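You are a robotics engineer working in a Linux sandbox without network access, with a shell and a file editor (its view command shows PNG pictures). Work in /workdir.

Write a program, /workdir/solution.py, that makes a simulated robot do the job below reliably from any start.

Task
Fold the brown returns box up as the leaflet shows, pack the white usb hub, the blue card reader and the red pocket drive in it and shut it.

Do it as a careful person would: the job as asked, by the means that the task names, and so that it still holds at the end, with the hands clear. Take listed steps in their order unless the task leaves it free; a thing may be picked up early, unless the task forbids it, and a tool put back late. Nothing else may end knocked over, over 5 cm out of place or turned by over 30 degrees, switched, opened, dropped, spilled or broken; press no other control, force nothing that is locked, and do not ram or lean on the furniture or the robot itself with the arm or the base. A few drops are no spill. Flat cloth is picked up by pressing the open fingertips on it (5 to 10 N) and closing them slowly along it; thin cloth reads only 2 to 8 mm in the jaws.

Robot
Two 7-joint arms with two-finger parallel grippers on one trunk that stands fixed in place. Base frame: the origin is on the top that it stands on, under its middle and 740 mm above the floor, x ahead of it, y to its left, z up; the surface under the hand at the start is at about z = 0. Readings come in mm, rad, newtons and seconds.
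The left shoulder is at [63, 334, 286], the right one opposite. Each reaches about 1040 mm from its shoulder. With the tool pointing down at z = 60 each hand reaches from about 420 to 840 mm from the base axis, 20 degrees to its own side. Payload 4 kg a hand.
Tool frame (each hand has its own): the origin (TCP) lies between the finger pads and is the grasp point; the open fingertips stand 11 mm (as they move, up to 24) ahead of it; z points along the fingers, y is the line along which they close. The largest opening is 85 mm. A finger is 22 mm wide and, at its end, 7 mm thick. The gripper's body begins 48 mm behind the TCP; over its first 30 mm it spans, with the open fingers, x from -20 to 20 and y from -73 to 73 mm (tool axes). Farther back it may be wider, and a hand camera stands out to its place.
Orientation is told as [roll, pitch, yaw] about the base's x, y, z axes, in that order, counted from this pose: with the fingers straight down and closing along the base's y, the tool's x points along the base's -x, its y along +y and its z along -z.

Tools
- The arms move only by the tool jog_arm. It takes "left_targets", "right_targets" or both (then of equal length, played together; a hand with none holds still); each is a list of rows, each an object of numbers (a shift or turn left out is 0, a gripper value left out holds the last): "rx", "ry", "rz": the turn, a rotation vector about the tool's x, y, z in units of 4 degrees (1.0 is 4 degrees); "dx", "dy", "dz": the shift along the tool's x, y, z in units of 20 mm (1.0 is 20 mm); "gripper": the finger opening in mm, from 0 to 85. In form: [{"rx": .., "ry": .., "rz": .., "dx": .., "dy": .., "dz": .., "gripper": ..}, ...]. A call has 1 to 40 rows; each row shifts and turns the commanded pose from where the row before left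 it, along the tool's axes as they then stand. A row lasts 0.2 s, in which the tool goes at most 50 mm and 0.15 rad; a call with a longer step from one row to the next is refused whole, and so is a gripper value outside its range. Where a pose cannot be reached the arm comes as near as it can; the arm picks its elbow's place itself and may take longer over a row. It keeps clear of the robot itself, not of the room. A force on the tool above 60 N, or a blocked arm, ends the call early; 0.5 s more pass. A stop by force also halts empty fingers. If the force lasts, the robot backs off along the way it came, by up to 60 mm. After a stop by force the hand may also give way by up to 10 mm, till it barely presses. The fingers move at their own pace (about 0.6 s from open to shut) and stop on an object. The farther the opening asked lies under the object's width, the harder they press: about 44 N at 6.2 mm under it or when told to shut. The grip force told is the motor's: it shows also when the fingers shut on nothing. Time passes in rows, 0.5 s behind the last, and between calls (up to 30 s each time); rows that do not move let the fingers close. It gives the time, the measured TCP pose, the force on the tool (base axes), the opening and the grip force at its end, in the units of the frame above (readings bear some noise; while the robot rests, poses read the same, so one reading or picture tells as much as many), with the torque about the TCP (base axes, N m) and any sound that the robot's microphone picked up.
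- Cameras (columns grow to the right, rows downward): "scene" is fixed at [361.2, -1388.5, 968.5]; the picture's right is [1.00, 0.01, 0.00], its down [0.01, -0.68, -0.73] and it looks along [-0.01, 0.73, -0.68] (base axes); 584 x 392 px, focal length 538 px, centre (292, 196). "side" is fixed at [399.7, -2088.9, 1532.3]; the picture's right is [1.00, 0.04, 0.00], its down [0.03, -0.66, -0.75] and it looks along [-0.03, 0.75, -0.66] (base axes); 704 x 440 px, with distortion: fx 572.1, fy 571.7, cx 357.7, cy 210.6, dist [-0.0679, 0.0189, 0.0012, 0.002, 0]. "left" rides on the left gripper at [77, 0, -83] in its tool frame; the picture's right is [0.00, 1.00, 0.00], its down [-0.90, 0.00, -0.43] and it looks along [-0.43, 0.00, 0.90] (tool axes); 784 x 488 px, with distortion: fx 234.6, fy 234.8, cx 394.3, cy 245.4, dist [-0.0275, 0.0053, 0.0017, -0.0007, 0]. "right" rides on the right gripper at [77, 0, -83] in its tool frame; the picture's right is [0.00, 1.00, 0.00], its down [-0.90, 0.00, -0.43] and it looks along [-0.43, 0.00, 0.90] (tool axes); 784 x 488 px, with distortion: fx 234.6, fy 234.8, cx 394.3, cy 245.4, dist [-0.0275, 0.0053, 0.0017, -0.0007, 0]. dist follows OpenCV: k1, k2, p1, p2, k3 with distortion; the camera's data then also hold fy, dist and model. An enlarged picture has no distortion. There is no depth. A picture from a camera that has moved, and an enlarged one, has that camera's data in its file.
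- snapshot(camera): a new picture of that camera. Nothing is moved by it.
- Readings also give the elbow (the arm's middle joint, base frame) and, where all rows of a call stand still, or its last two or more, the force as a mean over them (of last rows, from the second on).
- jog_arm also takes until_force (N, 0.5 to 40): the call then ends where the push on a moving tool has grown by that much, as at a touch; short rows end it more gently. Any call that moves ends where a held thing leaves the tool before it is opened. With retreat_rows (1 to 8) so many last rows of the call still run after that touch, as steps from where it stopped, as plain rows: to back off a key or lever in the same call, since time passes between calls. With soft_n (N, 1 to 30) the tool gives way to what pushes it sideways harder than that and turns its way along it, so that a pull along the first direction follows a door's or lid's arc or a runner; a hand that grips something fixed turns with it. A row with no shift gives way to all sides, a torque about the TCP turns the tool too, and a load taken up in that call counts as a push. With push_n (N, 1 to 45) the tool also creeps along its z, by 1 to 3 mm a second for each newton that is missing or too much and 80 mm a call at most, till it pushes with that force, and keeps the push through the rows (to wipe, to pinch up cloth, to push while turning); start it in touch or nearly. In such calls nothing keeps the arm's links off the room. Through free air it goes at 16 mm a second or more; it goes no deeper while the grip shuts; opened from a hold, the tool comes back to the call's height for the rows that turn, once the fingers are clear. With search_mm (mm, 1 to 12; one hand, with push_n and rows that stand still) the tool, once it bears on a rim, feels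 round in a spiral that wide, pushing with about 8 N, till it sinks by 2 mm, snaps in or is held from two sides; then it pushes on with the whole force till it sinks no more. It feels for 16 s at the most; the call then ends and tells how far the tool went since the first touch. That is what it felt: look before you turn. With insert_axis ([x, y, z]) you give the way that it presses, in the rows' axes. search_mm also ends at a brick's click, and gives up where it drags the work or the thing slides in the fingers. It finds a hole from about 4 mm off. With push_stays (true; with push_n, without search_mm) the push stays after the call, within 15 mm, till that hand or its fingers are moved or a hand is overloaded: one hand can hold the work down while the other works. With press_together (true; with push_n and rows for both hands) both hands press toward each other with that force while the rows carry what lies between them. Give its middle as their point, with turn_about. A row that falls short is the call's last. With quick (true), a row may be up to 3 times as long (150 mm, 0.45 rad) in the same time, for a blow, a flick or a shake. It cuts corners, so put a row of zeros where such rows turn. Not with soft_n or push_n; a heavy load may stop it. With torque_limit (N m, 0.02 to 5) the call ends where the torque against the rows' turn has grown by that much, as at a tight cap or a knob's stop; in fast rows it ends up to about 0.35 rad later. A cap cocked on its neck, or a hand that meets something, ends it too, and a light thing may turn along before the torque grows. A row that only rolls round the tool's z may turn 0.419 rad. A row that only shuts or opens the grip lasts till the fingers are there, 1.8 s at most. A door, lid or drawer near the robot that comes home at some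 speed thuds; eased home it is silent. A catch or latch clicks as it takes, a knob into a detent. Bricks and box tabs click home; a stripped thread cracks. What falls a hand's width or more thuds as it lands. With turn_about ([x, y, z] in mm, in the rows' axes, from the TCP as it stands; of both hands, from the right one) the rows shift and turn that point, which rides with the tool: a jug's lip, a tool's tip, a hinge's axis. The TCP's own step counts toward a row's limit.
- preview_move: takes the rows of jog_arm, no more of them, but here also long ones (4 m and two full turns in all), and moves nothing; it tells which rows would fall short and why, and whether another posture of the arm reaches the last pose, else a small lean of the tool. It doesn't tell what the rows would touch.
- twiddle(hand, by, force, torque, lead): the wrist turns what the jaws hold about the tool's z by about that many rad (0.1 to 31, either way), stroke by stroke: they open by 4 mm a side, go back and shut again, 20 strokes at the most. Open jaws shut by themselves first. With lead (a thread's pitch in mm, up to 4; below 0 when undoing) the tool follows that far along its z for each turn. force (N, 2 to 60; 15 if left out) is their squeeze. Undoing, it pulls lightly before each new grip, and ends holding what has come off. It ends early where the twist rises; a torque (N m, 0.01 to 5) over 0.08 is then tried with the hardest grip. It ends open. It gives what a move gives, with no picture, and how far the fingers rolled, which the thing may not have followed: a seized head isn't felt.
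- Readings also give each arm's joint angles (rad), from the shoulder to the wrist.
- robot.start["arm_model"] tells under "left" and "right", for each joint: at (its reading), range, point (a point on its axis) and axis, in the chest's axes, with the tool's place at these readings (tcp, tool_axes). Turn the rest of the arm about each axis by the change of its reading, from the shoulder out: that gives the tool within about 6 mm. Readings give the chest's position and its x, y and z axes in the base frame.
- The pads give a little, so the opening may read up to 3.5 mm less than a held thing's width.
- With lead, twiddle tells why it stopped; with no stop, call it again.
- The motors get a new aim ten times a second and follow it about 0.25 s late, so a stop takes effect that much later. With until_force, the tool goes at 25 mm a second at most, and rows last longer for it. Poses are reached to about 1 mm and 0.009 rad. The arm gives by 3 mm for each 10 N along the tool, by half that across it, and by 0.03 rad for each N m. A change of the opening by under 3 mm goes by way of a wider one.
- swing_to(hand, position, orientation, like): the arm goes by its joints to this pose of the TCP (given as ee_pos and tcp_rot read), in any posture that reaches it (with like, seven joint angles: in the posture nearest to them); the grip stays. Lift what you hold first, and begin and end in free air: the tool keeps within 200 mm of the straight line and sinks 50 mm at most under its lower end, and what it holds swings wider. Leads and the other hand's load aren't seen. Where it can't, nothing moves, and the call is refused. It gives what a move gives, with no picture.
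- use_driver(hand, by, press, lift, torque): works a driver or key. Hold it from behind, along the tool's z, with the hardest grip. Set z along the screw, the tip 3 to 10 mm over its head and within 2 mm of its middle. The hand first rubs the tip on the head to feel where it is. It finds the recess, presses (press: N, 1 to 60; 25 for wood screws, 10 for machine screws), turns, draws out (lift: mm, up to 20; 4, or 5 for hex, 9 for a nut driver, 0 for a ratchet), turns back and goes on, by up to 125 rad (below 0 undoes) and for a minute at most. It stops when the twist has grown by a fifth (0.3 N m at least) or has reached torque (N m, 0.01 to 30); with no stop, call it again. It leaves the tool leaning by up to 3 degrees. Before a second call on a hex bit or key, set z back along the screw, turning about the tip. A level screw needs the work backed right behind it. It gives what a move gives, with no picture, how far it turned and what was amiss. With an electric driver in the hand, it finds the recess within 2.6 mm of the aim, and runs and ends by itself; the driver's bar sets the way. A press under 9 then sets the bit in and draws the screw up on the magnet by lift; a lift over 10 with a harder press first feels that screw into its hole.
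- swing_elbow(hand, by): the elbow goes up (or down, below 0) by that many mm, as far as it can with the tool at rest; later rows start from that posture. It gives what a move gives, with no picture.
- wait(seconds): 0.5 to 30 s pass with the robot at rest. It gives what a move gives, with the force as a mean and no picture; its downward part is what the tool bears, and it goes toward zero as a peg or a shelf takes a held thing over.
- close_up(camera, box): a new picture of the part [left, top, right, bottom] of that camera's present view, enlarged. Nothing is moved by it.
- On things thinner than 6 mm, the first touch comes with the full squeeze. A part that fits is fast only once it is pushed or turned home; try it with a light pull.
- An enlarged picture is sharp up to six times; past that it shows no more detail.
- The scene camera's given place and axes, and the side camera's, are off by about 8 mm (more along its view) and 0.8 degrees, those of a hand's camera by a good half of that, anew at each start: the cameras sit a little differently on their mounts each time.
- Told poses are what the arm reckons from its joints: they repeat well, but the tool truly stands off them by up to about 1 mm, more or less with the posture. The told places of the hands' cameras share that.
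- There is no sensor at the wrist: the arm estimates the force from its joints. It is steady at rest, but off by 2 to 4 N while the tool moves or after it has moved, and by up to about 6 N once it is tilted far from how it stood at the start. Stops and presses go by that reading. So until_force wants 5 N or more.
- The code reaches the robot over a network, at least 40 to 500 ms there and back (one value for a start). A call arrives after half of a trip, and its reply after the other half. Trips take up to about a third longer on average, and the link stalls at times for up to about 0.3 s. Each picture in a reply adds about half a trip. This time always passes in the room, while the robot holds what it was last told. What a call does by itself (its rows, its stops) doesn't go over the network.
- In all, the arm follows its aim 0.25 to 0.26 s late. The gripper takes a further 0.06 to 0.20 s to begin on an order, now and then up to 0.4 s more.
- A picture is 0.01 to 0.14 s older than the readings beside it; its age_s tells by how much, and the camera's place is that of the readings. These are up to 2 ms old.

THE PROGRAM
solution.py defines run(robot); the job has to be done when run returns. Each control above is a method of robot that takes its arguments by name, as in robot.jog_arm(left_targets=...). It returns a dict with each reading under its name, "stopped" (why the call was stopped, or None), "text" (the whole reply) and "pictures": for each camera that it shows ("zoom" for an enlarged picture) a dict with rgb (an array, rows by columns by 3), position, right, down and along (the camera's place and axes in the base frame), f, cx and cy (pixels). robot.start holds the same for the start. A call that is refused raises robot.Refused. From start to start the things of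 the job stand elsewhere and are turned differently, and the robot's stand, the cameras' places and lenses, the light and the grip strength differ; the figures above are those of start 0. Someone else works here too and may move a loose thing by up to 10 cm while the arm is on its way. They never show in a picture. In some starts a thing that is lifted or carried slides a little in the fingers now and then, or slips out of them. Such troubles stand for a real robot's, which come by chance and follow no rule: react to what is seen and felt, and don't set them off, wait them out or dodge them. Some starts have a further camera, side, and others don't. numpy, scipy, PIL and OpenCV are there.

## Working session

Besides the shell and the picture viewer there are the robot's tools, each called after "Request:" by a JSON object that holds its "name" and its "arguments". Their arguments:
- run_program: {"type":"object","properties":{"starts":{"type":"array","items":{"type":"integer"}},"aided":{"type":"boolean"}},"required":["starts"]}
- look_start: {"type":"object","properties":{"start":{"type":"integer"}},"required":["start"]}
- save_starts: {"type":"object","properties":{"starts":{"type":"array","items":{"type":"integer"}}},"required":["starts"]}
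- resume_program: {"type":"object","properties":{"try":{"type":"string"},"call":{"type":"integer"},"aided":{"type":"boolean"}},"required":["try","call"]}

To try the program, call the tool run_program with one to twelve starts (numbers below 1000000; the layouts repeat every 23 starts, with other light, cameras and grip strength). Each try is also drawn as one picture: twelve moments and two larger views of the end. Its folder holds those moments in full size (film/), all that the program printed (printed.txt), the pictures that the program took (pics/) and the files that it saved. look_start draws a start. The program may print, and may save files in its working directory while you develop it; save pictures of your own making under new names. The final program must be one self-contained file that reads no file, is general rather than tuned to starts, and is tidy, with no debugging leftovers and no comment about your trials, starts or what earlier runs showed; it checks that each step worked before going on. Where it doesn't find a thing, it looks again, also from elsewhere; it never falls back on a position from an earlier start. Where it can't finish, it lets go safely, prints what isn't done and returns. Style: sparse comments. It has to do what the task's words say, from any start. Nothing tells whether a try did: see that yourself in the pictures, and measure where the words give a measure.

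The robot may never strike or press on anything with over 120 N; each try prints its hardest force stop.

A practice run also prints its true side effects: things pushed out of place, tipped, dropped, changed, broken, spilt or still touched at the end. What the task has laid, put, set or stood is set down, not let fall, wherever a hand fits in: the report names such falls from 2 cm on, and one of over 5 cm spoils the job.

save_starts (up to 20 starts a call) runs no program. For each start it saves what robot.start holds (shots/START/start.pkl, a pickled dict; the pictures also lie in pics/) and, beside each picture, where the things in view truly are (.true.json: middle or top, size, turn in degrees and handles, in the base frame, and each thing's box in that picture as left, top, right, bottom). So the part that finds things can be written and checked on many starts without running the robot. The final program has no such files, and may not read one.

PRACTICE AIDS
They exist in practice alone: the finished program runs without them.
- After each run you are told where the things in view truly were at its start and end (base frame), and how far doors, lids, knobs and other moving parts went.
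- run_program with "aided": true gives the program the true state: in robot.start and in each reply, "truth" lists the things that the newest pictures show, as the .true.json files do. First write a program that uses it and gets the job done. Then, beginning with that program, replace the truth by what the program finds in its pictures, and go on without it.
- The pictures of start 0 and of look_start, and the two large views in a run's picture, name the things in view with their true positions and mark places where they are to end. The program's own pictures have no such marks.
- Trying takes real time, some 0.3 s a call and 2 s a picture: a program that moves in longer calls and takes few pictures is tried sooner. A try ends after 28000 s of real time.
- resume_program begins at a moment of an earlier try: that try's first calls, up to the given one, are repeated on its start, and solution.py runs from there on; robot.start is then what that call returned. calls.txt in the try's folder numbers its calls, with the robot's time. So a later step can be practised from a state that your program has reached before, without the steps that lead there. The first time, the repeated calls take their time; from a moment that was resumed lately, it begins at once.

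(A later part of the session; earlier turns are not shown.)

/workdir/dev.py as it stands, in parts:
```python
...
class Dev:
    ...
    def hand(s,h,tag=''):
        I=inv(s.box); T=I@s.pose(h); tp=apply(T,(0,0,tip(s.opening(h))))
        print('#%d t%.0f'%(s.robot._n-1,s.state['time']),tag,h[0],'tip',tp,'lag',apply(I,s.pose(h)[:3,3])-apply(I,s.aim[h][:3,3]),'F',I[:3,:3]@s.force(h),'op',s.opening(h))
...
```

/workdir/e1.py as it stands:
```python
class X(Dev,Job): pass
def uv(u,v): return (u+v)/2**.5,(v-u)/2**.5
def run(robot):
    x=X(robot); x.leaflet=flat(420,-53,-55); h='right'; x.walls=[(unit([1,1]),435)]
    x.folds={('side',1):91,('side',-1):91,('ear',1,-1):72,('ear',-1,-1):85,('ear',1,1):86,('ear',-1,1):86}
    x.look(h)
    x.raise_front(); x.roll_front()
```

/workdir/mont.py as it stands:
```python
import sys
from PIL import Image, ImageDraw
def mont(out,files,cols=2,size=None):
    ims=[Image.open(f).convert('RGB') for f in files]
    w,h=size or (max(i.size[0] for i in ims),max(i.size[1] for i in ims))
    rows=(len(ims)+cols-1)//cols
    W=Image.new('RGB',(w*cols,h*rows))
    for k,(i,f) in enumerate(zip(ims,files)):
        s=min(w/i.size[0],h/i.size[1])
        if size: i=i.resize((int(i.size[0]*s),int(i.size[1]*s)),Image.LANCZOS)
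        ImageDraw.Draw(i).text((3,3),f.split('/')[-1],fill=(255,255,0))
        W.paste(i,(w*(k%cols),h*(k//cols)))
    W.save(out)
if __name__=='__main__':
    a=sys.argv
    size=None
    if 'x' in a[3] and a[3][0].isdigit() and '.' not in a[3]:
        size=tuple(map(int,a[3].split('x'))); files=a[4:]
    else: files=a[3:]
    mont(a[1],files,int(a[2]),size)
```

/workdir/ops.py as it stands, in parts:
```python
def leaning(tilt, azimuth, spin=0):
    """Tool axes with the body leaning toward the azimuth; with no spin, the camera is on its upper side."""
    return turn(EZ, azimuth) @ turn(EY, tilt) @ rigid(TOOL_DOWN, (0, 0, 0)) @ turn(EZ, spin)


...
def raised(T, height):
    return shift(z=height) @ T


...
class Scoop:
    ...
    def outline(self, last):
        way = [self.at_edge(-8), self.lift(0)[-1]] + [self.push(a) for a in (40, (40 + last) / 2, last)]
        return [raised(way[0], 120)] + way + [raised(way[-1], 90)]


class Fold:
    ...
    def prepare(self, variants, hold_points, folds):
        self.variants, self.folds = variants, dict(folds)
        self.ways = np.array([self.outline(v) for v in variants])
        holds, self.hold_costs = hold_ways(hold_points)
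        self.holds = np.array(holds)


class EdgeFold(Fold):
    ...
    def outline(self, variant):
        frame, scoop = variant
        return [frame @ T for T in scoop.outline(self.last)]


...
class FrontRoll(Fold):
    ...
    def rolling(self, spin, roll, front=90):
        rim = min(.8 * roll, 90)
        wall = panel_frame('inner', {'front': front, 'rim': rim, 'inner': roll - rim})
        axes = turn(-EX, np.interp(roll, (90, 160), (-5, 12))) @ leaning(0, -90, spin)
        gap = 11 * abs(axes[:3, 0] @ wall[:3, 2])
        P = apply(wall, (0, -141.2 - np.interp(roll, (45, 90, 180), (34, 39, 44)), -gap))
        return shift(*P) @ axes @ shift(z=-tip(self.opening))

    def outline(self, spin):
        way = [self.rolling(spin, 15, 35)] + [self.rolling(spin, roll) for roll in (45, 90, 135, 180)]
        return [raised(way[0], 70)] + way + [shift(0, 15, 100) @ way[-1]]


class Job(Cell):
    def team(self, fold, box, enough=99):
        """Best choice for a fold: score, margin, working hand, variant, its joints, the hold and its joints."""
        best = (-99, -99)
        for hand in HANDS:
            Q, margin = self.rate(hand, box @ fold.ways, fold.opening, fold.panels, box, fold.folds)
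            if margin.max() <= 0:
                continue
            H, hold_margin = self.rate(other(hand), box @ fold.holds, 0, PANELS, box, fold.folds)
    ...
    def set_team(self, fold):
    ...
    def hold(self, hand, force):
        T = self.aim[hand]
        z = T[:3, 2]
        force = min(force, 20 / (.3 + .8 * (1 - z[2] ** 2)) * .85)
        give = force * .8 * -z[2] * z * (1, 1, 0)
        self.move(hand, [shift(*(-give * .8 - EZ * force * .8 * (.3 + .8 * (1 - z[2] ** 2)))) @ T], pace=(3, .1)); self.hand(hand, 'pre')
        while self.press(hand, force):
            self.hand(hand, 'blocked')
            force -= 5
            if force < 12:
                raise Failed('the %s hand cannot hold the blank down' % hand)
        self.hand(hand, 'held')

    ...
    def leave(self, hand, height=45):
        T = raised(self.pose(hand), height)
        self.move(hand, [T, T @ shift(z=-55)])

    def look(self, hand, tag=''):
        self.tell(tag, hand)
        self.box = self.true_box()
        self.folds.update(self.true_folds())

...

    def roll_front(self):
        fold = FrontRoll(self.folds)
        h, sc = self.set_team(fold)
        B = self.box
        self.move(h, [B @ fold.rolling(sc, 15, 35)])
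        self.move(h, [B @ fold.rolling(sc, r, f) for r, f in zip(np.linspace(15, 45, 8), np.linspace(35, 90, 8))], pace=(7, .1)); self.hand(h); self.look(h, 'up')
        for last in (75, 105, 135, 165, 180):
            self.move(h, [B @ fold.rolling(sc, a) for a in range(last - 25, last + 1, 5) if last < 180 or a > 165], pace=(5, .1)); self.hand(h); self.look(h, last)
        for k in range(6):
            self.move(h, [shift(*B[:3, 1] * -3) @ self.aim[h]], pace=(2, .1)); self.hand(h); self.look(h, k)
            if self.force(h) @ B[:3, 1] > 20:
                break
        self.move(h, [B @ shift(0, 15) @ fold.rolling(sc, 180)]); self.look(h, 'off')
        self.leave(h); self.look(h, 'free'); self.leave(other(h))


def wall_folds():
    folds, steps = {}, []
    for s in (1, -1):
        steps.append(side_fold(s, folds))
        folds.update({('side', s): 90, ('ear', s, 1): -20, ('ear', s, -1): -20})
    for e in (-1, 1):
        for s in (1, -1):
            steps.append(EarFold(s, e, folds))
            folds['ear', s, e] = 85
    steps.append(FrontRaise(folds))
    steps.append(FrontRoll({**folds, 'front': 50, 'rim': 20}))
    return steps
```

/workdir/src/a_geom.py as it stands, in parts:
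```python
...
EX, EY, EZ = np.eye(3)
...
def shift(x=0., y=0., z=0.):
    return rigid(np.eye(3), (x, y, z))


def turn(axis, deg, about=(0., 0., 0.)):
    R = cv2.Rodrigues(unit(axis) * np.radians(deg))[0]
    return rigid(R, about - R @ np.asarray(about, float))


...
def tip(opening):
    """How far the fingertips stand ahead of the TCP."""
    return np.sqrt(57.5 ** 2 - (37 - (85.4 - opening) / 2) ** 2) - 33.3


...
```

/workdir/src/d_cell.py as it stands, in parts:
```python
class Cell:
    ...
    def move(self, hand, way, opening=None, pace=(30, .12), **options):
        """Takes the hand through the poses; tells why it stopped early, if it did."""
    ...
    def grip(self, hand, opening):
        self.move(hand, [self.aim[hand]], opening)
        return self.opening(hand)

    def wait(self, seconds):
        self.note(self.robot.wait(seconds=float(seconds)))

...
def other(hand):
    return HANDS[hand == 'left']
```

Request:
{"name": "resume_program", "arguments": {"try": "runs/041_start22", "call": 192, "aided": true}}

```text
start 22: the program ran to its end; ended at 570 s after 64 calls; force stops 1, the hardest at 60 N; side effects: none; picture: runs/042_start22/film.png
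truly, at the start (base frame, mm): brown returns box middle [245.0, -306.0, 2.0], turned 44.0 degrees; white usb hub middle [475.0, -635.0, 9.0], turned 104.0 degrees; brown returns box inside top [244.0, -305.0, 3.0], turned 44.0 degrees; blue card reader middle [448.0, -490.0, 9.0], turned -36.0 degrees; red pocket drive middle [559.0, -428.0, 8.0], turned -60.0 degrees; box leaflet middle [420.0, -53.0, 133.0], turned -55.0 degrees; brown returns box inner wall middle [361.0, -427.0, 2.0], turned to -0.0 degrees (shut 90.0, open 0.0); brown returns box wall top middle [340.0, -405.0, 2.0], turned to -0.0 degrees (shut 90.0, open 0.0); brown returns box front wall middle [320.0, -384.0, 2.0], turned to -0.0 degrees (shut 90.0, open 0.0); brown returns box left front ear middle [231.0, -469.0, 2.0], turned to -0.0 degrees (shut 90.0, open 0.0); brown returns box right front ear middle [408.0, -298.0, 2.0], turned to -0.0 degrees (shut 90.0, open 0.0); brown returns box right side middle [333.0, -220.0, 2.0], turned to 0.0 degrees (shut 90.0, open 0.0)
truly, at the end (base frame, mm): brown returns box middle [436.0, -501.0, 2.0], turned 35.0 degrees; white usb hub middle [523.0, -806.0, 9.0], turned 45.0 degrees; brown returns box inside top [435.0, -499.0, 3.0], turned 35.0 degrees; blue card reader middle [594.0, -721.0, 9.0], turned -135.0 degrees; red pocket drive middle [707.0, -396.0, 8.0], turned -135.0 degrees; brown returns box lid middle [315.0, -327.0, 2.0], turned to 0.9 degrees (shut 90.0, open 0.0); brown returns box lid flap middle [259.0, -246.0, 2.0], turned to 1.1 degrees (shut 90.0, open 0.0); brown returns box left front ear middle [426.0, -605.0, 28.0], turned to 85.5 degrees (shut 90.0, open 0.0); brown returns box right front ear middle [546.0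, -530.0, 32.0], turned to 71.9 degrees (shut 90.0, open 0.0); brown returns box front wall middle [495.0, -587.0, 15.0], turned to 31.0 degrees (shut 90.0, open 0.0); brown returns box wall top middle [510.0, -607.0, 31.0], turned to 14.3 degrees (shut 90.0, open 0.0); brown returns box inner wall middle [522.0, -624.0, 52.0], turned to -0.4 degrees (shut 90.0, open 0.0); brown returns box left side middle [356.0, -556.0, 29.0], turned to 89.2 degrees (shut 90.0, open 0.0); brown returns box right side middle [519.0, -443.0, 28.0], turned to 80.0 degrees (shut 90.0, open 0.0); brown returns box left lid wing middle [221.0, -389.0, 2.0], turned to 0.8 degrees (shut 90.0, open 0.0); brown returns box right lid wing middle [406.0, -260.0, 2.0], turned to 0.9 degrees (shut 90.0, open 0.0)
truly, parts that move: brown returns box inner wall turns from 90 (shut) to 0 (open) degrees: -0 at the start, -0.4 to 14.5 on the way, -0.4 at the end; brown returns box wall top turns from 90 (shut) to 0 (open) degrees: -0 at the start, -0 to 33.4 on the way, 14.3 at the end; brown returns box front wall turns from 90 (shut) to 0 (open) degrees: -0 at the start, -0.3 to 85.3 on the way, 31 at the end; brown returns box left front ear turns from 90 (shut) to 0 (open) degrees: -0 at the start, -56.9 to 145.5 on the way, 85.5 at the end; brown returns box right front ear turns from 90 (shut) to 0 (open) degrees: -0 at the start, -72.3 to 133.5 on the way, 71.9 at the end; brown returns box right side turns from 90 (shut) to 0 (open) degrees: 0 at the start, 0 to 159 on the way, 80 at the end; brown returns box left side turns from 90 (shut) to 0 (open) degrees: 0.2 at the start, 0.2 to 154.3 on the way, 89.2 at the end; brown returns box back wall turns from 90 (shut) to 0 (open) degrees: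 0 at the start, -4.5 to 0.5 on the way, -1.2 at the end
 7.7] op 0.0
#11 t483 held l tip [-0.2 -6.9 10.7] lag [0. 0. 0.] F [ 2.9 11.6 24.6] op 0.0
#12 t483  box [437.0, -499.0, 2.0] 35.0 0 
#17 t495 45 r tip [  -1.5 -191.7   32.8] lag [-1.5 -5.2  3.3] F [ 0.1 -9.8  0.9] op 40.0
#18 t495 cracked box [437.0, -500.0, 2.0] 35.0 0 side+=90 inner=14 rim=16 front=8
#19 t503  r tip [ -0.7 -70.7  91.4] lag [-0.7  0.7  1.1] F [-0.7 -2.2  2.2] op 40.0
#20 t503 up box [437.0, -500.0, 2.0] 35.0 0 side-=89 ear--=89 side+=80 ear+-=88 inner=9 rim=33 front=85
#23 t509 rest box [437.0, -500.0, 2.0] 35.0 0 ear--=86 ear+-=76 inner=1 rim=18 front=41
team 40 right 0 hold [  0.  250.   26.9] [  0.   0. -10.]
#32 t534 pre l tip [ -0.1 248.8   2.7] lag [-0.4 -0.9  6.9] F [0.6 5.4 8.1] op 0.0
#33 t536 held l tip [ -0.6 247.    2.6] lag [0. 0. 0.] F [ 3.5 12.8 29.4] op 0.0
#34 t536  box [436.0, -500.0, 2.0] 35.0 0 
#36 t543  r tip [ -0.1 -59.5  89.8] lag [-0.1  0.2 -0.2] F [-0.1 -0.4  0.4] op 0.0
#37 t543 up box [436.0, -501.0, 2.0] 35.0 0 ear+-=72 inner=-0 rim=14 front=31
#38 t545  r tip [  0.3 -39.3  70.7] lag [-0.2  0.5 -0.1] F [-0.4 -1.4  1.2] op 0.0
#39 t545 75 box [436.0, -501.0, 2.0] 35.0 0 
#40 t548  r tip [  0.1 -33.9  49.7] lag [-0.4  0.5  0.4] F [-0.5 -0.9 -0.8] op 0.0
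#41 t548 105 box [436.0, -501.0, 2.0] 35.0 0 
#42 t550  r tip [  0.4 -38.2  31.2] lag [-0.2  0.4  0.1] F [ 0.5 -1.2  0.8] op 0.0
#43 t550 135 box [436.0, -501.0, 2.0] 35.0 0 
#44 t552  r tip [  0.9 -51.4  15.2] lag [ 0.2  0.5 -0.5] F [-0.3  1.   0.3] op 0.0
#45 t552 165 box [436.0, -501.0, 2.0] 35.0 0 
#46 t554  r tip [  0.6 -61.8  10.6] lag [-0.1 -0.1  0.1] F [0.4 0.9 0.1] op 0.0
#47 t554 180 box [436.0, -501.0, 2.0] 35.0 0 
#48 t556  r tip [  0.8 -64.4  10.8] lag [0.1 0.3 0.3] F [-0.2  1.1 -0.2] op 0.0
#49 t556 0 box [436.0, -501.0, 2.0] 35.0 0 
#50 t557  r tip [  0.4 -67.6  10.2] lag [-0.2  0.1 -0.3] F [-0.7  1.  -1.1] op 0.0
#51 t557 1 box [436.0, -501.0, 2.0] 35.0 0 
#52 t559  r tip [  0.5 -70.3  10.7] lag [-0.2  0.4  0.2] F [ 0.3  1.3 -1.4] op 0.0
#53 t559 2 box [436.0, -501.0, 2.0] 35.0 0 
#54 t560  r tip [  0.4 -73.9  10.9] lag [-0.3 -0.2  0.4] F [ 0.6  1.9 -2. ] op 0.0
#55 t560 3 box [436.0, -501.0, 2.0] 35.0 0 
#56 t562  r tip [ -0.1 -76.9  10.2] lag [-0.8 -0.2 -0.3] F [ 0.   0.4 -0.2] op 0.0
#57 t562 4 box [436.0, -501.0, 2.0] 35.0 0 
#58 t563  r tip [  0.1 -79.5  10. ] lag [-0.6  0.1 -0.5] F [ 0.1 -0.4  0.8] op 0.0
#59 t563 5 box [436.0, -501.0, 2.0] 35.0 0 
#61 t565 off box [436.0, -501.0, 2.0] 35.0 0 
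#63 t568 free box [436.0, -501.0, 2.0] 35.0 0
```

```bash
cd /workdir; python3 - <<'EOF'
s=open('ops.py').read()
s=s.replace("way = [self.rolling(spin, 15, 35)] +","way = [shift(0, -45) @ self.rolling(spin, 15, 30), self.rolling(spin, 15, 30)] +")
s=s.replace("self.move(h, [B @ fold.rolling(sc, 15, 35)])","self.move(h, [B @ T for T in fold.outline(sc)[1:3]])").replace("np.linspace(35, 90, 8)","np.linspace(30, 90, 8)")
s=s.replace("; self.hand(hand, 'pre')","")
open('ops.py','w').write(s)
EOF
sed -i 's/x.raise_front(); x.roll/x.roll/' e1.py; ./m; sed -n 215,217p runs/042_start22/calls.txt
```

```text
215 509.3 s snapshot
216 511.0 s jog_arm
217 513.1 s jog_arm
```

Request:
{"name": "resume_program", "arguments": {"try": "runs/042_start22", "call": 216, "aided": true}}

```text
start 22: the program ran to its end; ended at 560 s after 35 calls; force stops 0; side effects: none; picture: runs/043_start22/film.png
truly, at the start (base frame, mm): brown returns box middle [245.0, -306.0, 2.0], turned 44.0 degrees; white usb hub middle [475.0, -635.0, 9.0], turned 104.0 degrees; brown returns box inside top [244.0, -305.0, 3.0], turned 44.0 degrees; blue card reader middle [448.0, -490.0, 9.0], turned -36.0 degrees; red pocket drive middle [559.0, -428.0, 8.0], turned -60.0 degrees; box leaflet middle [420.0, -53.0, 133.0], turned -55.0 degrees; brown returns box inner wall middle [361.0, -427.0, 2.0], turned to -0.0 degrees (shut 90.0, open 0.0); brown returns box wall top middle [340.0, -405.0, 2.0], turned to -0.0 degrees (shut 90.0, open 0.0); brown returns box front wall middle [320.0, -384.0, 2.0], turned to -0.0 degrees (shut 90.0, open 0.0); brown returns box left front ear middle [231.0, -469.0, 2.0], turned to -0.0 degrees (shut 90.0, open 0.0); brown returns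 box right front ear middle [408.0, -298.0, 2.0], turned to -0.0 degrees (shut 90.0, open 0.0); brown returns box right side middle [333.0, -220.0, 2.0], turned to 0.0 degrees (shut 90.0, open 0.0)
truly, at the end (base frame, mm): brown returns box middle [439.0, -504.0, 2.0], turned 35.0 degrees; white usb hub middle [523.0, -806.0, 9.0], turned 45.0 degrees; brown returns box inside top [438.0, -503.0, 3.0], turned 35.0 degrees; blue card reader middle [594.0, -721.0, 9.0], turned -135.0 degrees; red pocket drive middle [707.0, -396.0, 8.0], turned -135.0 degrees; brown returns box inner wall middle [492.0, -580.0, 65.0], turned to 35.1 degrees (shut 90.0, open 0.0); brown returns box lid middle [318.0, -331.0, 2.0], turned to 0.7 degrees (shut 90.0, open 0.0); brown returns box lid flap middle [262.0, -251.0, 2.0], turned to 1.1 degrees (shut 90.0, open 0.0); brown returns box wall top middle [504.0, -598.0, 46.0], turned to 56.5 degrees (shut 90.0, open 0.0); brown returns box front wall middle [496.0, -585.0, 22.0], turned to 51.4 degrees (shut 90.0, open 0.0); brown returns box left front ear middle [430.0, -608.0, 28.0], turned to 87.8 degrees (shut 90.0, open 0.0); brown returns box right front ear middle [540.0, -531.0, 28.0], turned to 87.4 degrees (shut 90.0, open 0.0); brown returns box left side middle [360.0, -560.0, 29.0], turned to 90.6 degrees (shut 90.0, open 0.0); brown returns box right side middle [518.0, -449.0, 29.0], turned to 90.1 degrees (shut 90.0, open 0.0); brown returns box left lid wing middle [224.0, -393.0, 2.0], turned to 0.8 degrees (shut 90.0, open 0.0); brown returns box right lid wing middle [408.0, -264.0, 2.0], turned to 0.9 degrees (shut 90.0, open 0.0)
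truly, parts that move: brown returns box inner wall turns from 90 (shut) to 0 (open) degrees: -0 at the start, -0.1 to 63.9 on the way, 35.1 at the end; brown returns box wall top turns from 90 (shut) to 0 (open) degrees: -0 at the start, -0 to 98.4 on the way, 56.5 at the end; brown returns box front wall turns from 90 (shut) to 0 (open) degrees: -0 at the start, -0 to 90.9 on the way, 51.4 at the end; brown returns box left front ear turns from 90 (shut) to 0 (open) degrees: -0 at the start, -0 to 101.7 on the way, 87.8 at the end; brown returns box right front ear turns from 90 (shut) to 0 (open) degrees: -0 at the start, -0 to 97.2 on the way, 87.4 at the end; brown returns box right side turns from 90 (shut) to 0 (open) degrees: 0 at the start, 0 to 91.5 on the way, 90.1 at the end; brown returns box left back ear turns from 90 (shut) to 0 (open) degrees: 84.5 at the start, 84.5 to 84.5 on the way, 84.5 at the end; brown returns box lid turns from 90 (shut) to 0 (open) degrees: 0.2 at the start, 0 to 1.5 on the way, 0.7 at the end
#1 t511  box [435.0, -498.0, 2.0] 35.0 0 ear++=85 ear-+=84 side-=89 side+=80 rim=18 ear--=86 ear+-=75 front=41
team 40 right 1 hold [  0.  250.   26.9] [  0.   0. -10.]
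#10 t531 held l tip [ -1.3 246.9   2.1] lag [0. 0. 0.] F [ 1.4 12.7 29.7] op 0.0
#11 t531  box [436.0, -501.0, 2.0] 35.0 0 
#13 t538  r tip [  0.2 -61.9  92.4] lag [ 0.1 -2.3  2.4] F [ 0.7 -6.2  2.3] op 0.0
#14 t538 up box [436.0, -500.0, 12.0] 35.0 7 back=7 inner=9 rim=37 ear--=94 ear+-=95 front=91
#15 t541  r tip [ -0.3 -42.7  73.1] lag [ 0.4 -1.3  2.3] F [-0.2 -2.7  2.9] op 0.0
#16 t541 75 box [436.0, -501.0, 2.0] 35.0 0 inner=12 side+=84 rim=58 ear--=102 ear+-=97
#17 t543  r tip [  0.4 -36.3  53. ] lag [ 0.5 -1.2  3.7] F [-1.3 -2.   8.1] op 0.0
#18 t543 105 box [436.0, -501.0, 2.0] 35.0 0 side+=89 rim=84 ear--=96 ear+-=96
#19 t545  r tip [  0.5 -37.9  33.6] lag [0.5 1.5 2.5] F [-0.8  0.1  6.7] op 0.0
#20 t545 135 box [436.0, -501.0, 2.0] 35.0 0 inner=30 side+=90 rim=98 ear--=92 ear+-=90
#21 t548  r tip [  0.1 -49.5  16.6] lag [0.2 2.8 1. ] F [0.  3.4 4.3] op 0.0
#22 t548 165 box [437.0, -502.0, 2.0] 35.0 0 inner=59 ear--=90
#23 t550  r tip [  0.2 -52.4  15.9] lag [0.5 8.3 5.5] F [-1.5 15.2 17.7] op 0.0
#24 t550 180 box [439.0, -505.0, 2.0] 35.0 0 
#25 t551  r tip [  0.5 -52.   16. ] lag [0.7 8.1 5.6] F [-1.2 15.4 16. ] op 0.0
#26 t551 0 box [440.0, -507.0, 2.0] 35.0 0 inner=63 front=89
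#27 t553  r tip [  0.9 -50.1  15.9] lag [ 0.8 10.9  5.5] F [-0.8 19.  17.4] op 0.0
#28 t553 1 box [440.0, -507.0, 2.0] 35.0 0 rim=97
#29 t554  r tip [  1.  -51.7  15.9] lag [ 1.  12.2  5.5] F [-0.8 21.4 18.4] op 0.0
#30 t554 2 box [441.0, -508.0, 2.0] 35.0 0 
#32 t556 off box [441.0, -508.0, 2.0] 35.0 0 inner=55 rim=94
#34 t558 free box [441.0, -508.0, 2.0] 35.0 0 inner=35 rim=56 ear--=88 ear+-=87 front=52
```

```bash
cd /workdir; python3 - <<'EOF'
s=open('ops.py').read()
s=s.replace("class Job(Cell):",'''class FrontPinch(Fold):
    opening = 85
    # the outer fingertip's y and z, the opening, the lean
    RAISE = [(-140, 36, 85, 30), (-115, 36, 85, 30), (-98, 45, 85, 30), (-83.5, 47, 85, 30)]
    CLOSE = [(-83.5, 47, w, 30) for w in (76, 67, 58, 51)]
    DOWN = [(-83.5, 38, 51, 22), (-83.5, 27, 47, 9), (-83.5, 21, 41, 4), (-83.5, 16, 35, 0), (-83.5, 12, 29, 0)]
    SHUT = [(-83.5, 9, w, 0) for w in (25, 20, 15, 0)]

    def __init__(self, folds):
        self.prepare([0, 180], [(0, 150), (0, 200), (0, 250)], folds)

    def astride(self, spin, y, z, opening, lean):
        width = max(opening, 9)
        return shift(0, y, z) @ turn(EX, lean) @ shift(0, width / 2, tip(width)) @ leaning(0, 0, spin)

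    def outline(self, spin):
        way = [self.astride(spin, *step) for step in (self.RAISE[0], self.RAISE[-1], self.DOWN[1], self.SHUT[-1])]
        return [raised(way[0], 80)] + way + [raised(way[-1], 110)]


class Job(Cell):''')
s=s.replace("def wall_folds","""def wall_folds""")
s=s.replace("    def roll_front(self):",'''    def pinch_front(self):
        fold = FrontPinch(self.folds)
        h, sp = self.set_team(fold)
        B = self.box
        for steps, pace in (fold.RAISE[:1], 20), (fold.RAISE, 6), (fold.CLOSE, 5), *[([a], 4) for a in fold.DOWN + fold.SHUT]:
            self.move(h, [B @ fold.astride(sp, *a) for a in steps], [a[2] for a in steps], pace=(pace, .06)); self.hand(h); self.look(h, steps[-1])
        self.wait(2); self.hand(h); self.look(h)
        self.grip(h, 25); self.look(h, 'open')
        self.leave(h); self.look(h, 'free'); self.leave(other(h))

    def roll_front(self):''')
open('ops.py','w').write(s)
EOF
sed -i 's/x.roll_front/x.pinch_front/' e1.py; ./m; tail -2 runs/043_start22/calls.txt
```

```text
250 557.8 s snapshot
251 559.4 s jog_arm
```

Request:
{"name": "resume_program", "arguments": {"try": "runs/043_start22", "call": 251, "aided": true}}

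```text
start 22: the program ran to its end; ended at 612 s after 41 calls; force stops 0; side effects: ret box front is still touched; ret box roll is still touched; ret box inner is still touched; picture: runs/044_start22/film.png
truly, at the start (base frame, mm): brown returns box middle [245.0, -306.0, 2.0], turned 44.0 degrees; white usb hub middle [475.0, -635.0, 9.0], turned 104.0 degrees; brown returns box inside top [244.0, -305.0, 3.0], turned 44.0 degrees; blue card reader middle [448.0, -490.0, 9.0], turned -36.0 degrees; red pocket drive middle [559.0, -428.0, 8.0], turned -60.0 degrees; box leaflet middle [420.0, -53.0, 133.0], turned -55.0 degrees; brown returns box inner wall middle [361.0, -427.0, 2.0], turned to -0.0 degrees (shut 90.0, open 0.0); brown returns box wall top middle [340.0, -405.0, 2.0], turned to -0.0 degrees (shut 90.0, open 0.0); brown returns box front wall middle [320.0, -384.0, 2.0], turned to -0.0 degrees (shut 90.0, open 0.0); brown returns box left front ear middle [231.0, -469.0, 2.0], turned to -0.0 degrees (shut 90.0, open 0.0); brown returns box right front ear middle [408.0, -298.0, 2.0], turned to -0.0 degrees (shut 90.0, open 0.0); brown returns box right side middle [333.0, -220.0, 2.0], turned to 0.0 degrees (shut 90.0, open 0.0)
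truly, at the end (base frame, mm): brown returns box middle [439.0, -506.0, 73.0], turned 35.0 degrees; white usb hub middle [523.0, -806.0, 9.0], turned 45.0 degrees; brown returns box inside top [438.0, -504.0, 74.0], turned 35.0 degrees; blue card reader middle [594.0, -721.0, 9.0], turned -135.0 degrees; red pocket drive middle [707.0, -396.0, 8.0], turned -135.0 degrees; brown returns box inner wall middle [484.0, -570.0, 154.0], turned to 95.3 degrees (shut 90.0, open 0.0); brown returns box front wall middle [491.0, -580.0, 127.0], turned to 33.2 degrees (shut 90.0, open 0.0); brown returns box wall top middle [499.0, -592.0, 153.0], turned to 33.4 degrees (shut 90.0, open 0.0); brown returns box left front ear middle [418.0, -593.0, 127.0], turned to 95.9 degrees (shut 90.0, open 0.0); brown returns box right front ear middle [528.0, -517.0, 127.0], turned to 94.3 degrees (shut 90.0, open 0.0); brown returns box lid middle [323.0, -341.0, 15.0], turned to 10.7 degrees (shut 90.0, open 0.0); brown returns box lid flap middle [267.0, -261.0, 3.0], turned to 2.4 degrees (shut 90.0, open 0.0); brown returns box left side middle [354.0, -553.0, 98.0], turned to 90.4 degrees (shut 90.0, open 0.0); brown returns box right side middle [512.0, -442.0, 98.0], turned to 91.3 degrees (shut 90.0, open 0.0); brown returns box right lid wing middle [414.0, -274.0, 15.0], turned to 0.9 degrees (shut 90.0, open 0.0); brown returns box left lid wing middle [229.0, -403.0, 15.0], turned to 0.8 degrees (shut 90.0, open 0.0)
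truly, parts that move: brown returns box inner wall turns from 90 (shut) to 0 (open) degrees: -0 at the start, -0 to 96 on the way, 95.3 at the end; brown returns box wall top turns from 90 (shut) to 0 (open) degrees: -0 at the start, -0 to 98.4 on the way, 33.4 at the end; brown returns box front wall turns from 90 (shut) to 0 (open) degrees: -0 at the start, -0 to 90.9 on the way, 33.2 at the end; brown returns box left front ear turns from 90 (shut) to 0 (open) degrees: -0 at the start, -0 to 101.7 on the way, 95.9 at the end; brown returns box right front ear turns from 90 (shut) to 0 (open) degrees: -0 at the start, -0 to 97.2 on the way, 94.3 at the end; brown returns box right side turns from 90 (shut) to 0 (open) degrees: 0 at the start, 0 to 91.3 on the way, 91.3 at the end; brown returns box left back ear turns from 90 (shut) to 0 (open) degrees: 84.5 at the start, 84.4 to 84.5 on the way, 84.4 at the end; brown returns box right back ear turns from 90 (shut) to 0 (open) degrees: 85 at the start, 85 to 85 on the way, 85 at the end
#1 t559  box [439.0, -504.0, 2.0] 35.0 0 inner=35 rim=56 front=51 ear--=88 ear+-=87 side-=91 side+=90
team 40 right 0 hold [  0.  250.   26.9] [  0.   0. -10.]
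#9 t580 held l tip [ -1.  247.3   2.3] lag [0. 0. 0.] F [ 2.8 11.7 30.1] op 0.0
#10 t580  box [440.0, -507.0, 2.0] 35.0 0 ear-+=84
#11 t582  r tip [  -0.5 -102.4   57.3] lag [-0.5  0.7  0.1] F [0.3 0.9 1.6] op 84.8
#12 t582 (-140, 36, 85, 30) box [440.0, -507.0, 2.0] 35.0 0 
#13 t586  r tip [ -0.7 -46.3  68.6] lag [-0.7  0.5  0.2] F [-1.4 -2.5 -0.1] op 85.3
#14 t586 (-83.5, 47, 85, 30) box [440.0, -507.0, 2.0] 35.0 0 front=89 ear--=90 ear+-=90
#15 t588  r tip [ -0.5 -61.   60. ] lag [-0.4  0.5  0.1] F [-2.   1.  -0.2] op 51.5
#16 t588 (-83.5, 47, 51, 30) box [440.0, -507.0, 2.0] 35.0 0 
#17 t590  r tip [ -0.7 -59.1  48.8] lag [-0.7  0.8  1.2] F [-0.1 -2.2  2.2] op 51.5
#18 t590 (-83.5, 38, 51, 22) box [440.0, -507.0, 2.0] 35.0 0 
#19 t593  r tip [ -0.5 -61.9  32.2] lag [-0.4 -1.1  0. ] F [-0.  -3.5  0.2] op 55.6
#20 t593 (-83.5, 27, 47, 9) box [440.0, -507.0, 2.0] 35.0 0 inner=60 rim=35 front=79
#21 t594  r tip [ -0.4 -66.5  28.9] lag [-0.4 -3.   4.5] F [-2.9 -2.2  6.3] op 53.6
#22 t594 (-83.5, 21, 41, 4) box [440.0, -507.0, 2.0] 35.0 0 inner=78 rim=25
#23 t596  r tip [ -0.3 -71.5  26.1] lag [-0.3 -5.   7.5] F [-0.8 -5.4  9.3] op 52.5
#24 t596 (-83.5, 16, 35, 0) box [440.0, -507.0, 2.0] 35.0 0 inner=89 rim=22 front=75
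#25 t598  r tip [ -0.3 -76.3  24.4] lag [-0.3 -6.7  9.4] F [-2.4 -5.7 12.9] op 52.0
#26 t598 (-83.5, 12, 29, 0) box [440.0, -507.0, 2.0] 35.0 0 inner=92 rim=24 front=70
#27 t599  r tip [ -0.6 -79.3  22.8] lag [-0.6 -7.7 10.5] F [-2.  -5.6 15.2] op 52.0
#28 t599 (-83.5, 9, 25, 0) box [440.0, -507.0, 2.0] 35.0 0 rim=27 front=66
#29 t600  r tip [ -0.6 -79.5  22.7] lag [-0.6 -5.4 10.2] F [-1.1 -1.9 16.6] op 52.0
#30 t600 (-83.5, 9, 20, 0) box [440.0, -507.0, 2.0] 35.0 0 
#31 t602  r tip [ -0.5 -79.7  22.6] lag [-0.5 -3.2  9.9] F [-0.3  1.1 18.2] op 52.0
#32 t602 (-83.5, 9, 15, 0) box [440.0, -507.0, 2.0] 35.0 1 lid=2
#33 t603  r tip [ -0.2 -80.1  22.8] lag [-0.2 -0.8 10.1] F [-1.6  4.8 18.1] op 52.0
#34 t603 (-83.5, 9, 0, 0) box [441.0, -507.0, 3.0] 35.0 1 
#35 t606  r tip [ -0.9 -79.7  22.7] lag [-0.2 -1.1 10. ] F [-1.7  3.5 18.6] op 52.0
#36 t606  box [441.0, -507.0, 3.0] 35.0 1 
#38 t608 open box [441.0, -508.0, 2.0] 35.0 0 
#40 t610 free box [436.0, -501.0, 62.0] 35.0 28 inner=96 lid=21 rim=33 front=27 ear--=86 ear+-=86 back=6
```

```bash
cd /workdir; P=runs/044_start22/pics; F=($(ls $P/*.png)); echo ${#F[@]}; python3 mont.py v/a.png 2 ${F[4]} ${F[5]} ${F[6]} ${F[9]}
```

```text
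17
```

View /workdir/v/a.png

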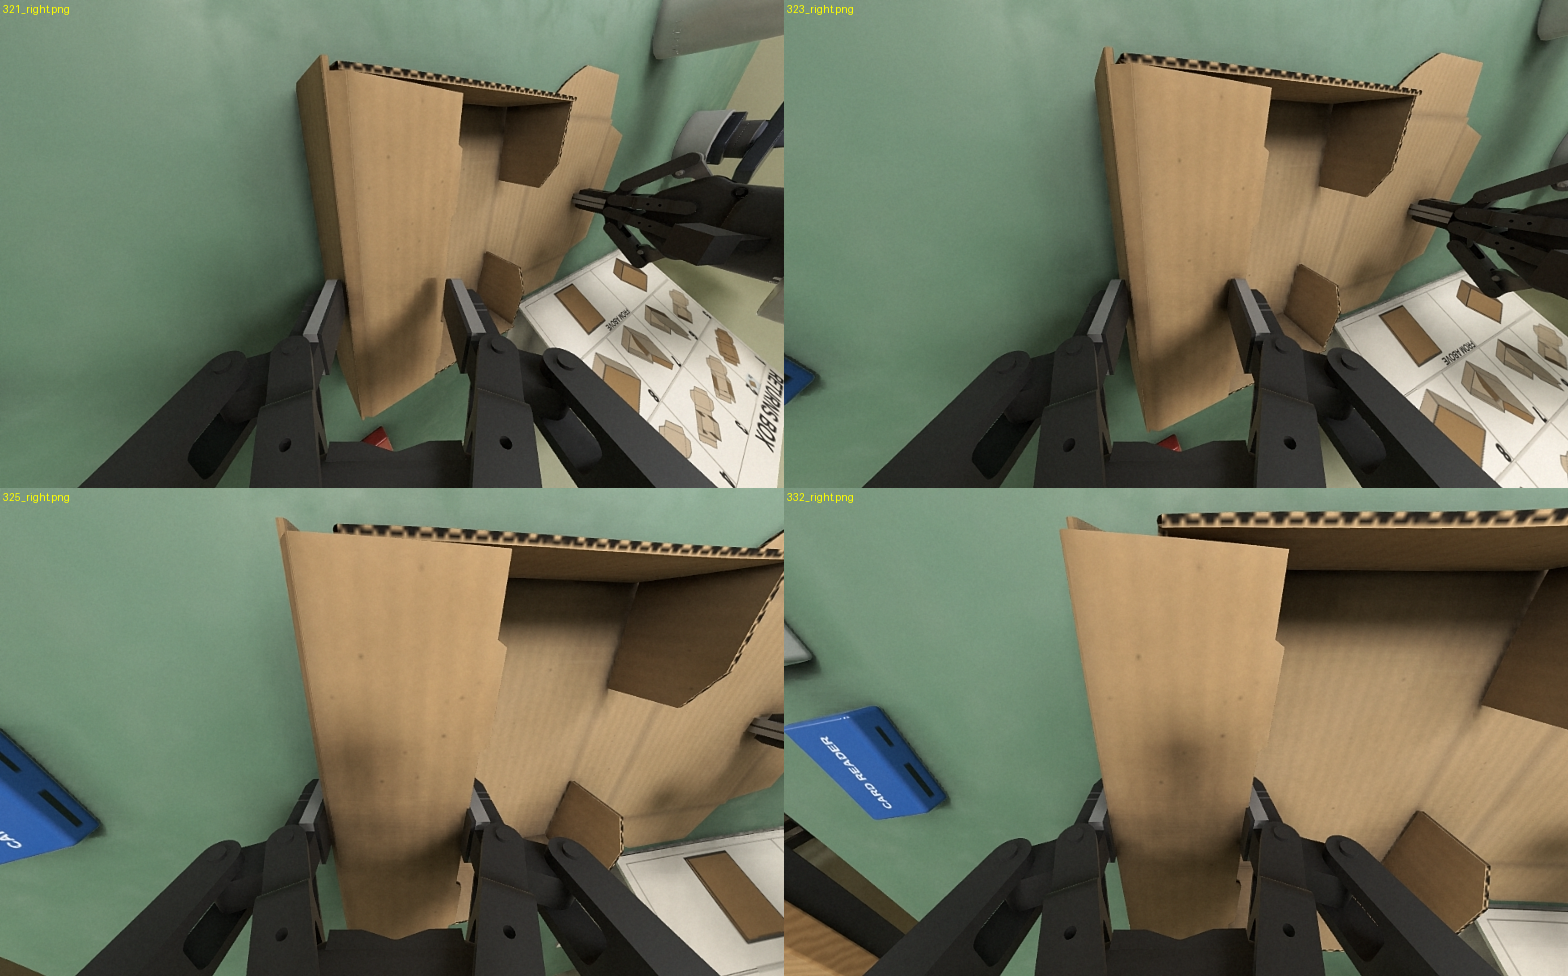

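```bash
cd /workdir; python3 - <<'EOF'
s=open('ops.py').read()
a=s.index("    RAISE = "); b=s.index("    def __init__",a)
s=s[:a]+'''    RAISE = [(-140, 36, 85, 30), (-115, 36, 85, 30), (-98, 45, 85, 30), (-82, 48, 85, 35)]
    CLOSE = [(-82, 48, w, 35) for w in (74, 63, 52, 40)]
    DOWN = [(-82, 42, 40, 18), (-82, 38, 40, 0), (-82, 30, 35, 0), (-82, 22, 29, 0), (-82, 15, 23, 0)]
    SHUT = [(-82.5, 12, w, 0) for w in (17, 0)]

'''+s[b:]
s=s.replace("self.grip(h, 25); self.look(h, 'open')","self.grip(h, self.opening(h) + 18); self.look(h, 'open')")
open('ops.py','w').write(s)
EOF
./m
```

```text
(no output)
```

Request:
{"name": "resume_program", "arguments": {"try": "runs/043_start22", "call": 251, "aided": true}}

```text
start 22: the program ran to its end; ended at 612 s after 37 calls; force stops 0; side effects: none; picture: runs/045_start22/film.png
truly, at the start (base frame, mm): brown returns box middle [245.0, -306.0, 2.0], turned 44.0 degrees; white usb hub middle [475.0, -635.0, 9.0], turned 104.0 degrees; brown returns box inside top [244.0, -305.0, 3.0], turned 44.0 degrees; blue card reader middle [448.0, -490.0, 9.0], turned -36.0 degrees; red pocket drive middle [559.0, -428.0, 8.0], turned -60.0 degrees; box leaflet middle [420.0, -53.0, 133.0], turned -55.0 degrees; brown returns box inner wall middle [361.0, -427.0, 2.0], turned to -0.0 degrees (shut 90.0, open 0.0); brown returns box wall top middle [340.0, -405.0, 2.0], turned to -0.0 degrees (shut 90.0, open 0.0); brown returns box front wall middle [320.0, -384.0, 2.0], turned to -0.0 degrees (shut 90.0, open 0.0); brown returns box left front ear middle [231.0, -469.0, 2.0], turned to -0.0 degrees (shut 90.0, open 0.0); brown returns box right front ear middle [408.0, -298.0, 2.0], turned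 to -0.0 degrees (shut 90.0, open 0.0); brown returns box right side middle [333.0, -220.0, 2.0], turned to 0.0 degrees (shut 90.0, open 0.0)
truly, at the end (base frame, mm): brown returns box middle [440.0, -508.0, 2.0], turned 35.0 degrees; white usb hub middle [523.0, -806.0, 9.0], turned 45.0 degrees; brown returns box inside top [439.0, -506.0, 3.0], turned 35.0 degrees; blue card reader middle [594.0, -721.0, 9.0], turned -135.0 degrees; red pocket drive middle [707.0, -396.0, 8.0], turned -135.0 degrees; brown returns box inner wall middle [491.0, -581.0, 61.0], turned to 45.2 degrees (shut 90.0, open 0.0); brown returns box wall top middle [505.0, -601.0, 46.0], turned to 56.6 degrees (shut 90.0, open 0.0); brown returns box lid middle [319.0, -334.0, 2.0], turned to 0.8 degrees (shut 90.0, open 0.0); brown returns box lid flap middle [263.0, -254.0, 2.0], turned to 1.0 degrees (shut 90.0, open 0.0); brown returns box front wall middle [497.0, -588.0, 22.0], turned to 51.6 degrees (shut 90.0, open 0.0); brown returns box right front ear middle [541.0, -534.0, 28.0], turned to 87.3 degrees (shut 90.0, open 0.0); brown returns box left front ear middle [431.0, -611.0, 28.0], turned to 87.7 degrees (shut 90.0, open 0.0); brown returns box right lid wing middle [410.0, -267.0, 2.0], turned to 0.9 degrees (shut 90.0, open 0.0); brown returns box left lid wing middle [225.0, -396.0, 2.0], turned to 0.8 degrees (shut 90.0, open 0.0); brown returns box right side middle [520.0, -452.0, 29.0], turned to 89.9 degrees (shut 90.0, open 0.0); brown returns box left side middle [361.0, -563.0, 29.0], turned to 90.4 degrees (shut 90.0, open 0.0)
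truly, parts that move: brown returns box inner wall turns from 90 (shut) to 0 (open) degrees: -0 at the start, -0 to 77 on the way, 45.2 at the end; brown returns box wall top turns from 90 (shut) to 0 (open) degrees: -0 at the start, -0 to 96.7 on the way, 56.6 at the end; brown returns box front wall turns from 90 (shut) to 0 (open) degrees: -0 at the start, -0 to 90.4 on the way, 51.6 at the end; brown returns box left front ear turns from 90 (shut) to 0 (open) degrees: -0 at the start, -0 to 90 on the way, 87.7 at the end; brown returns box right front ear turns from 90 (shut) to 0 (open) degrees: -0 at the start, -0 to 90 on the way, 87.3 at the end; brown returns box right side turns from 90 (shut) to 0 (open) degrees: 0 at the start, 0 to 90.1 on the way, 89.9 at the end; brown returns box lid turns from 90 (shut) to 0 (open) degrees: 0.7 at the start, 0 to 0.8 on the way, 0.8 at the end; brown returns box lid flap turns from 90 (shut) to 0 (open) degrees: 1.1 at the start, 1 to 1.1 on the way, 1 at the end
#1 t559  box [439.0, -504.0, 2.0] 35.0 0 inner=35 rim=56 front=51 ear--=88 ear+-=87 side-=91 side+=90
team 40 right 0 hold [  0.  250.   26.9] [  0.   0. -10.]
#9 t580 held l tip [ -0.7 246.9   2.6] lag [0. 0. 0.] F [ 3.8 11.6 29.5] op 0.0
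#10 t580  box [440.0, -507.0, 2.0] 35.0 0 ear-+=84
#11 t582  r tip [   0.1 -102.4   56.6] lag [ 0.1  0.7 -0.6] F [-1.4  2.1  0.8] op 84.8
#12 t582 (-140, 36, 85, 30) box [440.0, -507.0, 2.0] 35.0 0 
#13 t586  r tip [  0.1 -47.9  72.6] lag [ 0.1 -0.6  0.1] F [-1.2 -2.4 -0.4] op 85.3
#14 t586 (-82, 48, 85, 35) box [440.0, -507.0, 2.0] 35.0 0 front=89 ear--=90 ear+-=90
#15 t589  r tip [  0.3 -65.6  59.3] lag [ 0.3 -0.  -0.2] F [-0.9  1.7  0.9] op 40.0
#16 t589 (-82, 48, 40, 35) box [440.0, -507.0, 2.0] 35.0 0 
#17 t591  r tip [  0.2 -63.2  47.9] lag [ 0.1 -0.2 -0.3] F [-0.1 -3.7  1. ] op 40.0
#18 t591 (-82, 42, 40, 18) box [440.0, -507.0, 2.0] 35.0 0 rim=62
#19 t593  r tip [  0.3 -62.7  37.8] lag [ 0.3 -0.7 -0.2] F [-0.3 -2.6  1.4] op 40.3
#20 t593 (-82, 38, 40, 0) box [440.0, -507.0, 2.0] 35.0 0 inner=43 rim=77 front=90
#21 t596  r tip [  0.6 -65.1  31.2] lag [ 0.5 -0.5  1.1] F [-0.3 -2.1  1.6] op 35.6
#22 t596 (-82, 30, 35, 0) box [440.0, -507.0, 2.0] 35.0 0 inner=48 rim=84
  #23 stopped in row 3 (right hand): the held thing left the tool; the commanded pose is now the stops so far: 1, the hardest at 60 N
#23 t597  r tip [  0.8 -68.5  26.7] lag [0. 0. 0.] F [-0.6 -2.5 -1.7] op 29.1
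#24 t597 (-82, 22, 29, 0) box [440.0, -507.0, 3.0] 35.0 1 inner=52 rim=94
  #25 stopped in row 3 (right hand): the held thing left the tool; the commanded pose is now the stops so far: 1, the hardest at 60 N
#25 t599  r tip [  1.1 -71.2  20.8] lag [0. 0. 0.] F [ 0.2  0.5 -0.2] op 23.9
#26 t599 (-82, 15, 23, 0) box [440.0, -507.0, 2.0] 35.0 0 inner=60 rim=97
#27 t601  r tip [  0.9 -73.   19.4] lag [0.8 0.9 7.3] F [-1.6  5.4 16.3] op 21.6
#28 t601 (-82.5, 12, 17, 0) box [440.0, -507.0, 2.0] 35.0 0 inner=64
#29 t602  r tip [  1.  -74.2  19.6] lag [0.9 3.5 7.4] F [-2.1  9.4 16.5] op 20.0
#30 t602 (-82.5, 12, 0, 0) box [441.0, -507.0, 2.0] 35.0 0 inner=74 rim=89 front=89
#31 t606  r tip [  0.3 -74.   19.5] lag [1.  3.1 7.4] F [-0.   9.2 17.6] op 19.2
#32 t606  box [441.0, -507.0, 2.0] 35.0 0 inner=77 rim=87
#34 t608 open box [441.0, -508.0, 2.0] 35.0 0 inner=70 rim=79
#36 t610 free box [441.0, -508.0, 2.0] 35.0 0 inner=45 rim=57 front=52 ear--=88 ear+-=87
```

```bash
cd /workdir; python3 - <<'EOF'
s=open('ops.py').read()
a=s.index("    DOWN = "); b=s.index("    def __init__",a)
s=s[:a]+'''    DOWN = [(-82, 42, 40, 18), (-82, 38, 40, 0), (-82, 29, 35, 0), (-82, 22, 29, 0)]
    SHUT = [(-82.5, 21.5, w, 0) for w in (22, 0)]

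'''+s[b:]
s=s.replace("            self.move(h, [B @ fold.astride(sp, *a) for a in steps], [a[2] for a in steps], pace=(pace, .06)); self.hand(h)","            if self.move(h, [B @ fold.astride(sp, *a) for a in steps], [a[2] for a in steps], pace=(pace, .06)):\n                self.move(h, [B @ fold.astride(sp, *steps[-1])], pace=(pace, .06))\n            self.hand(h)")
open('ops.py','w').write(s)
EOF
./m
```

```text
(no output)
```

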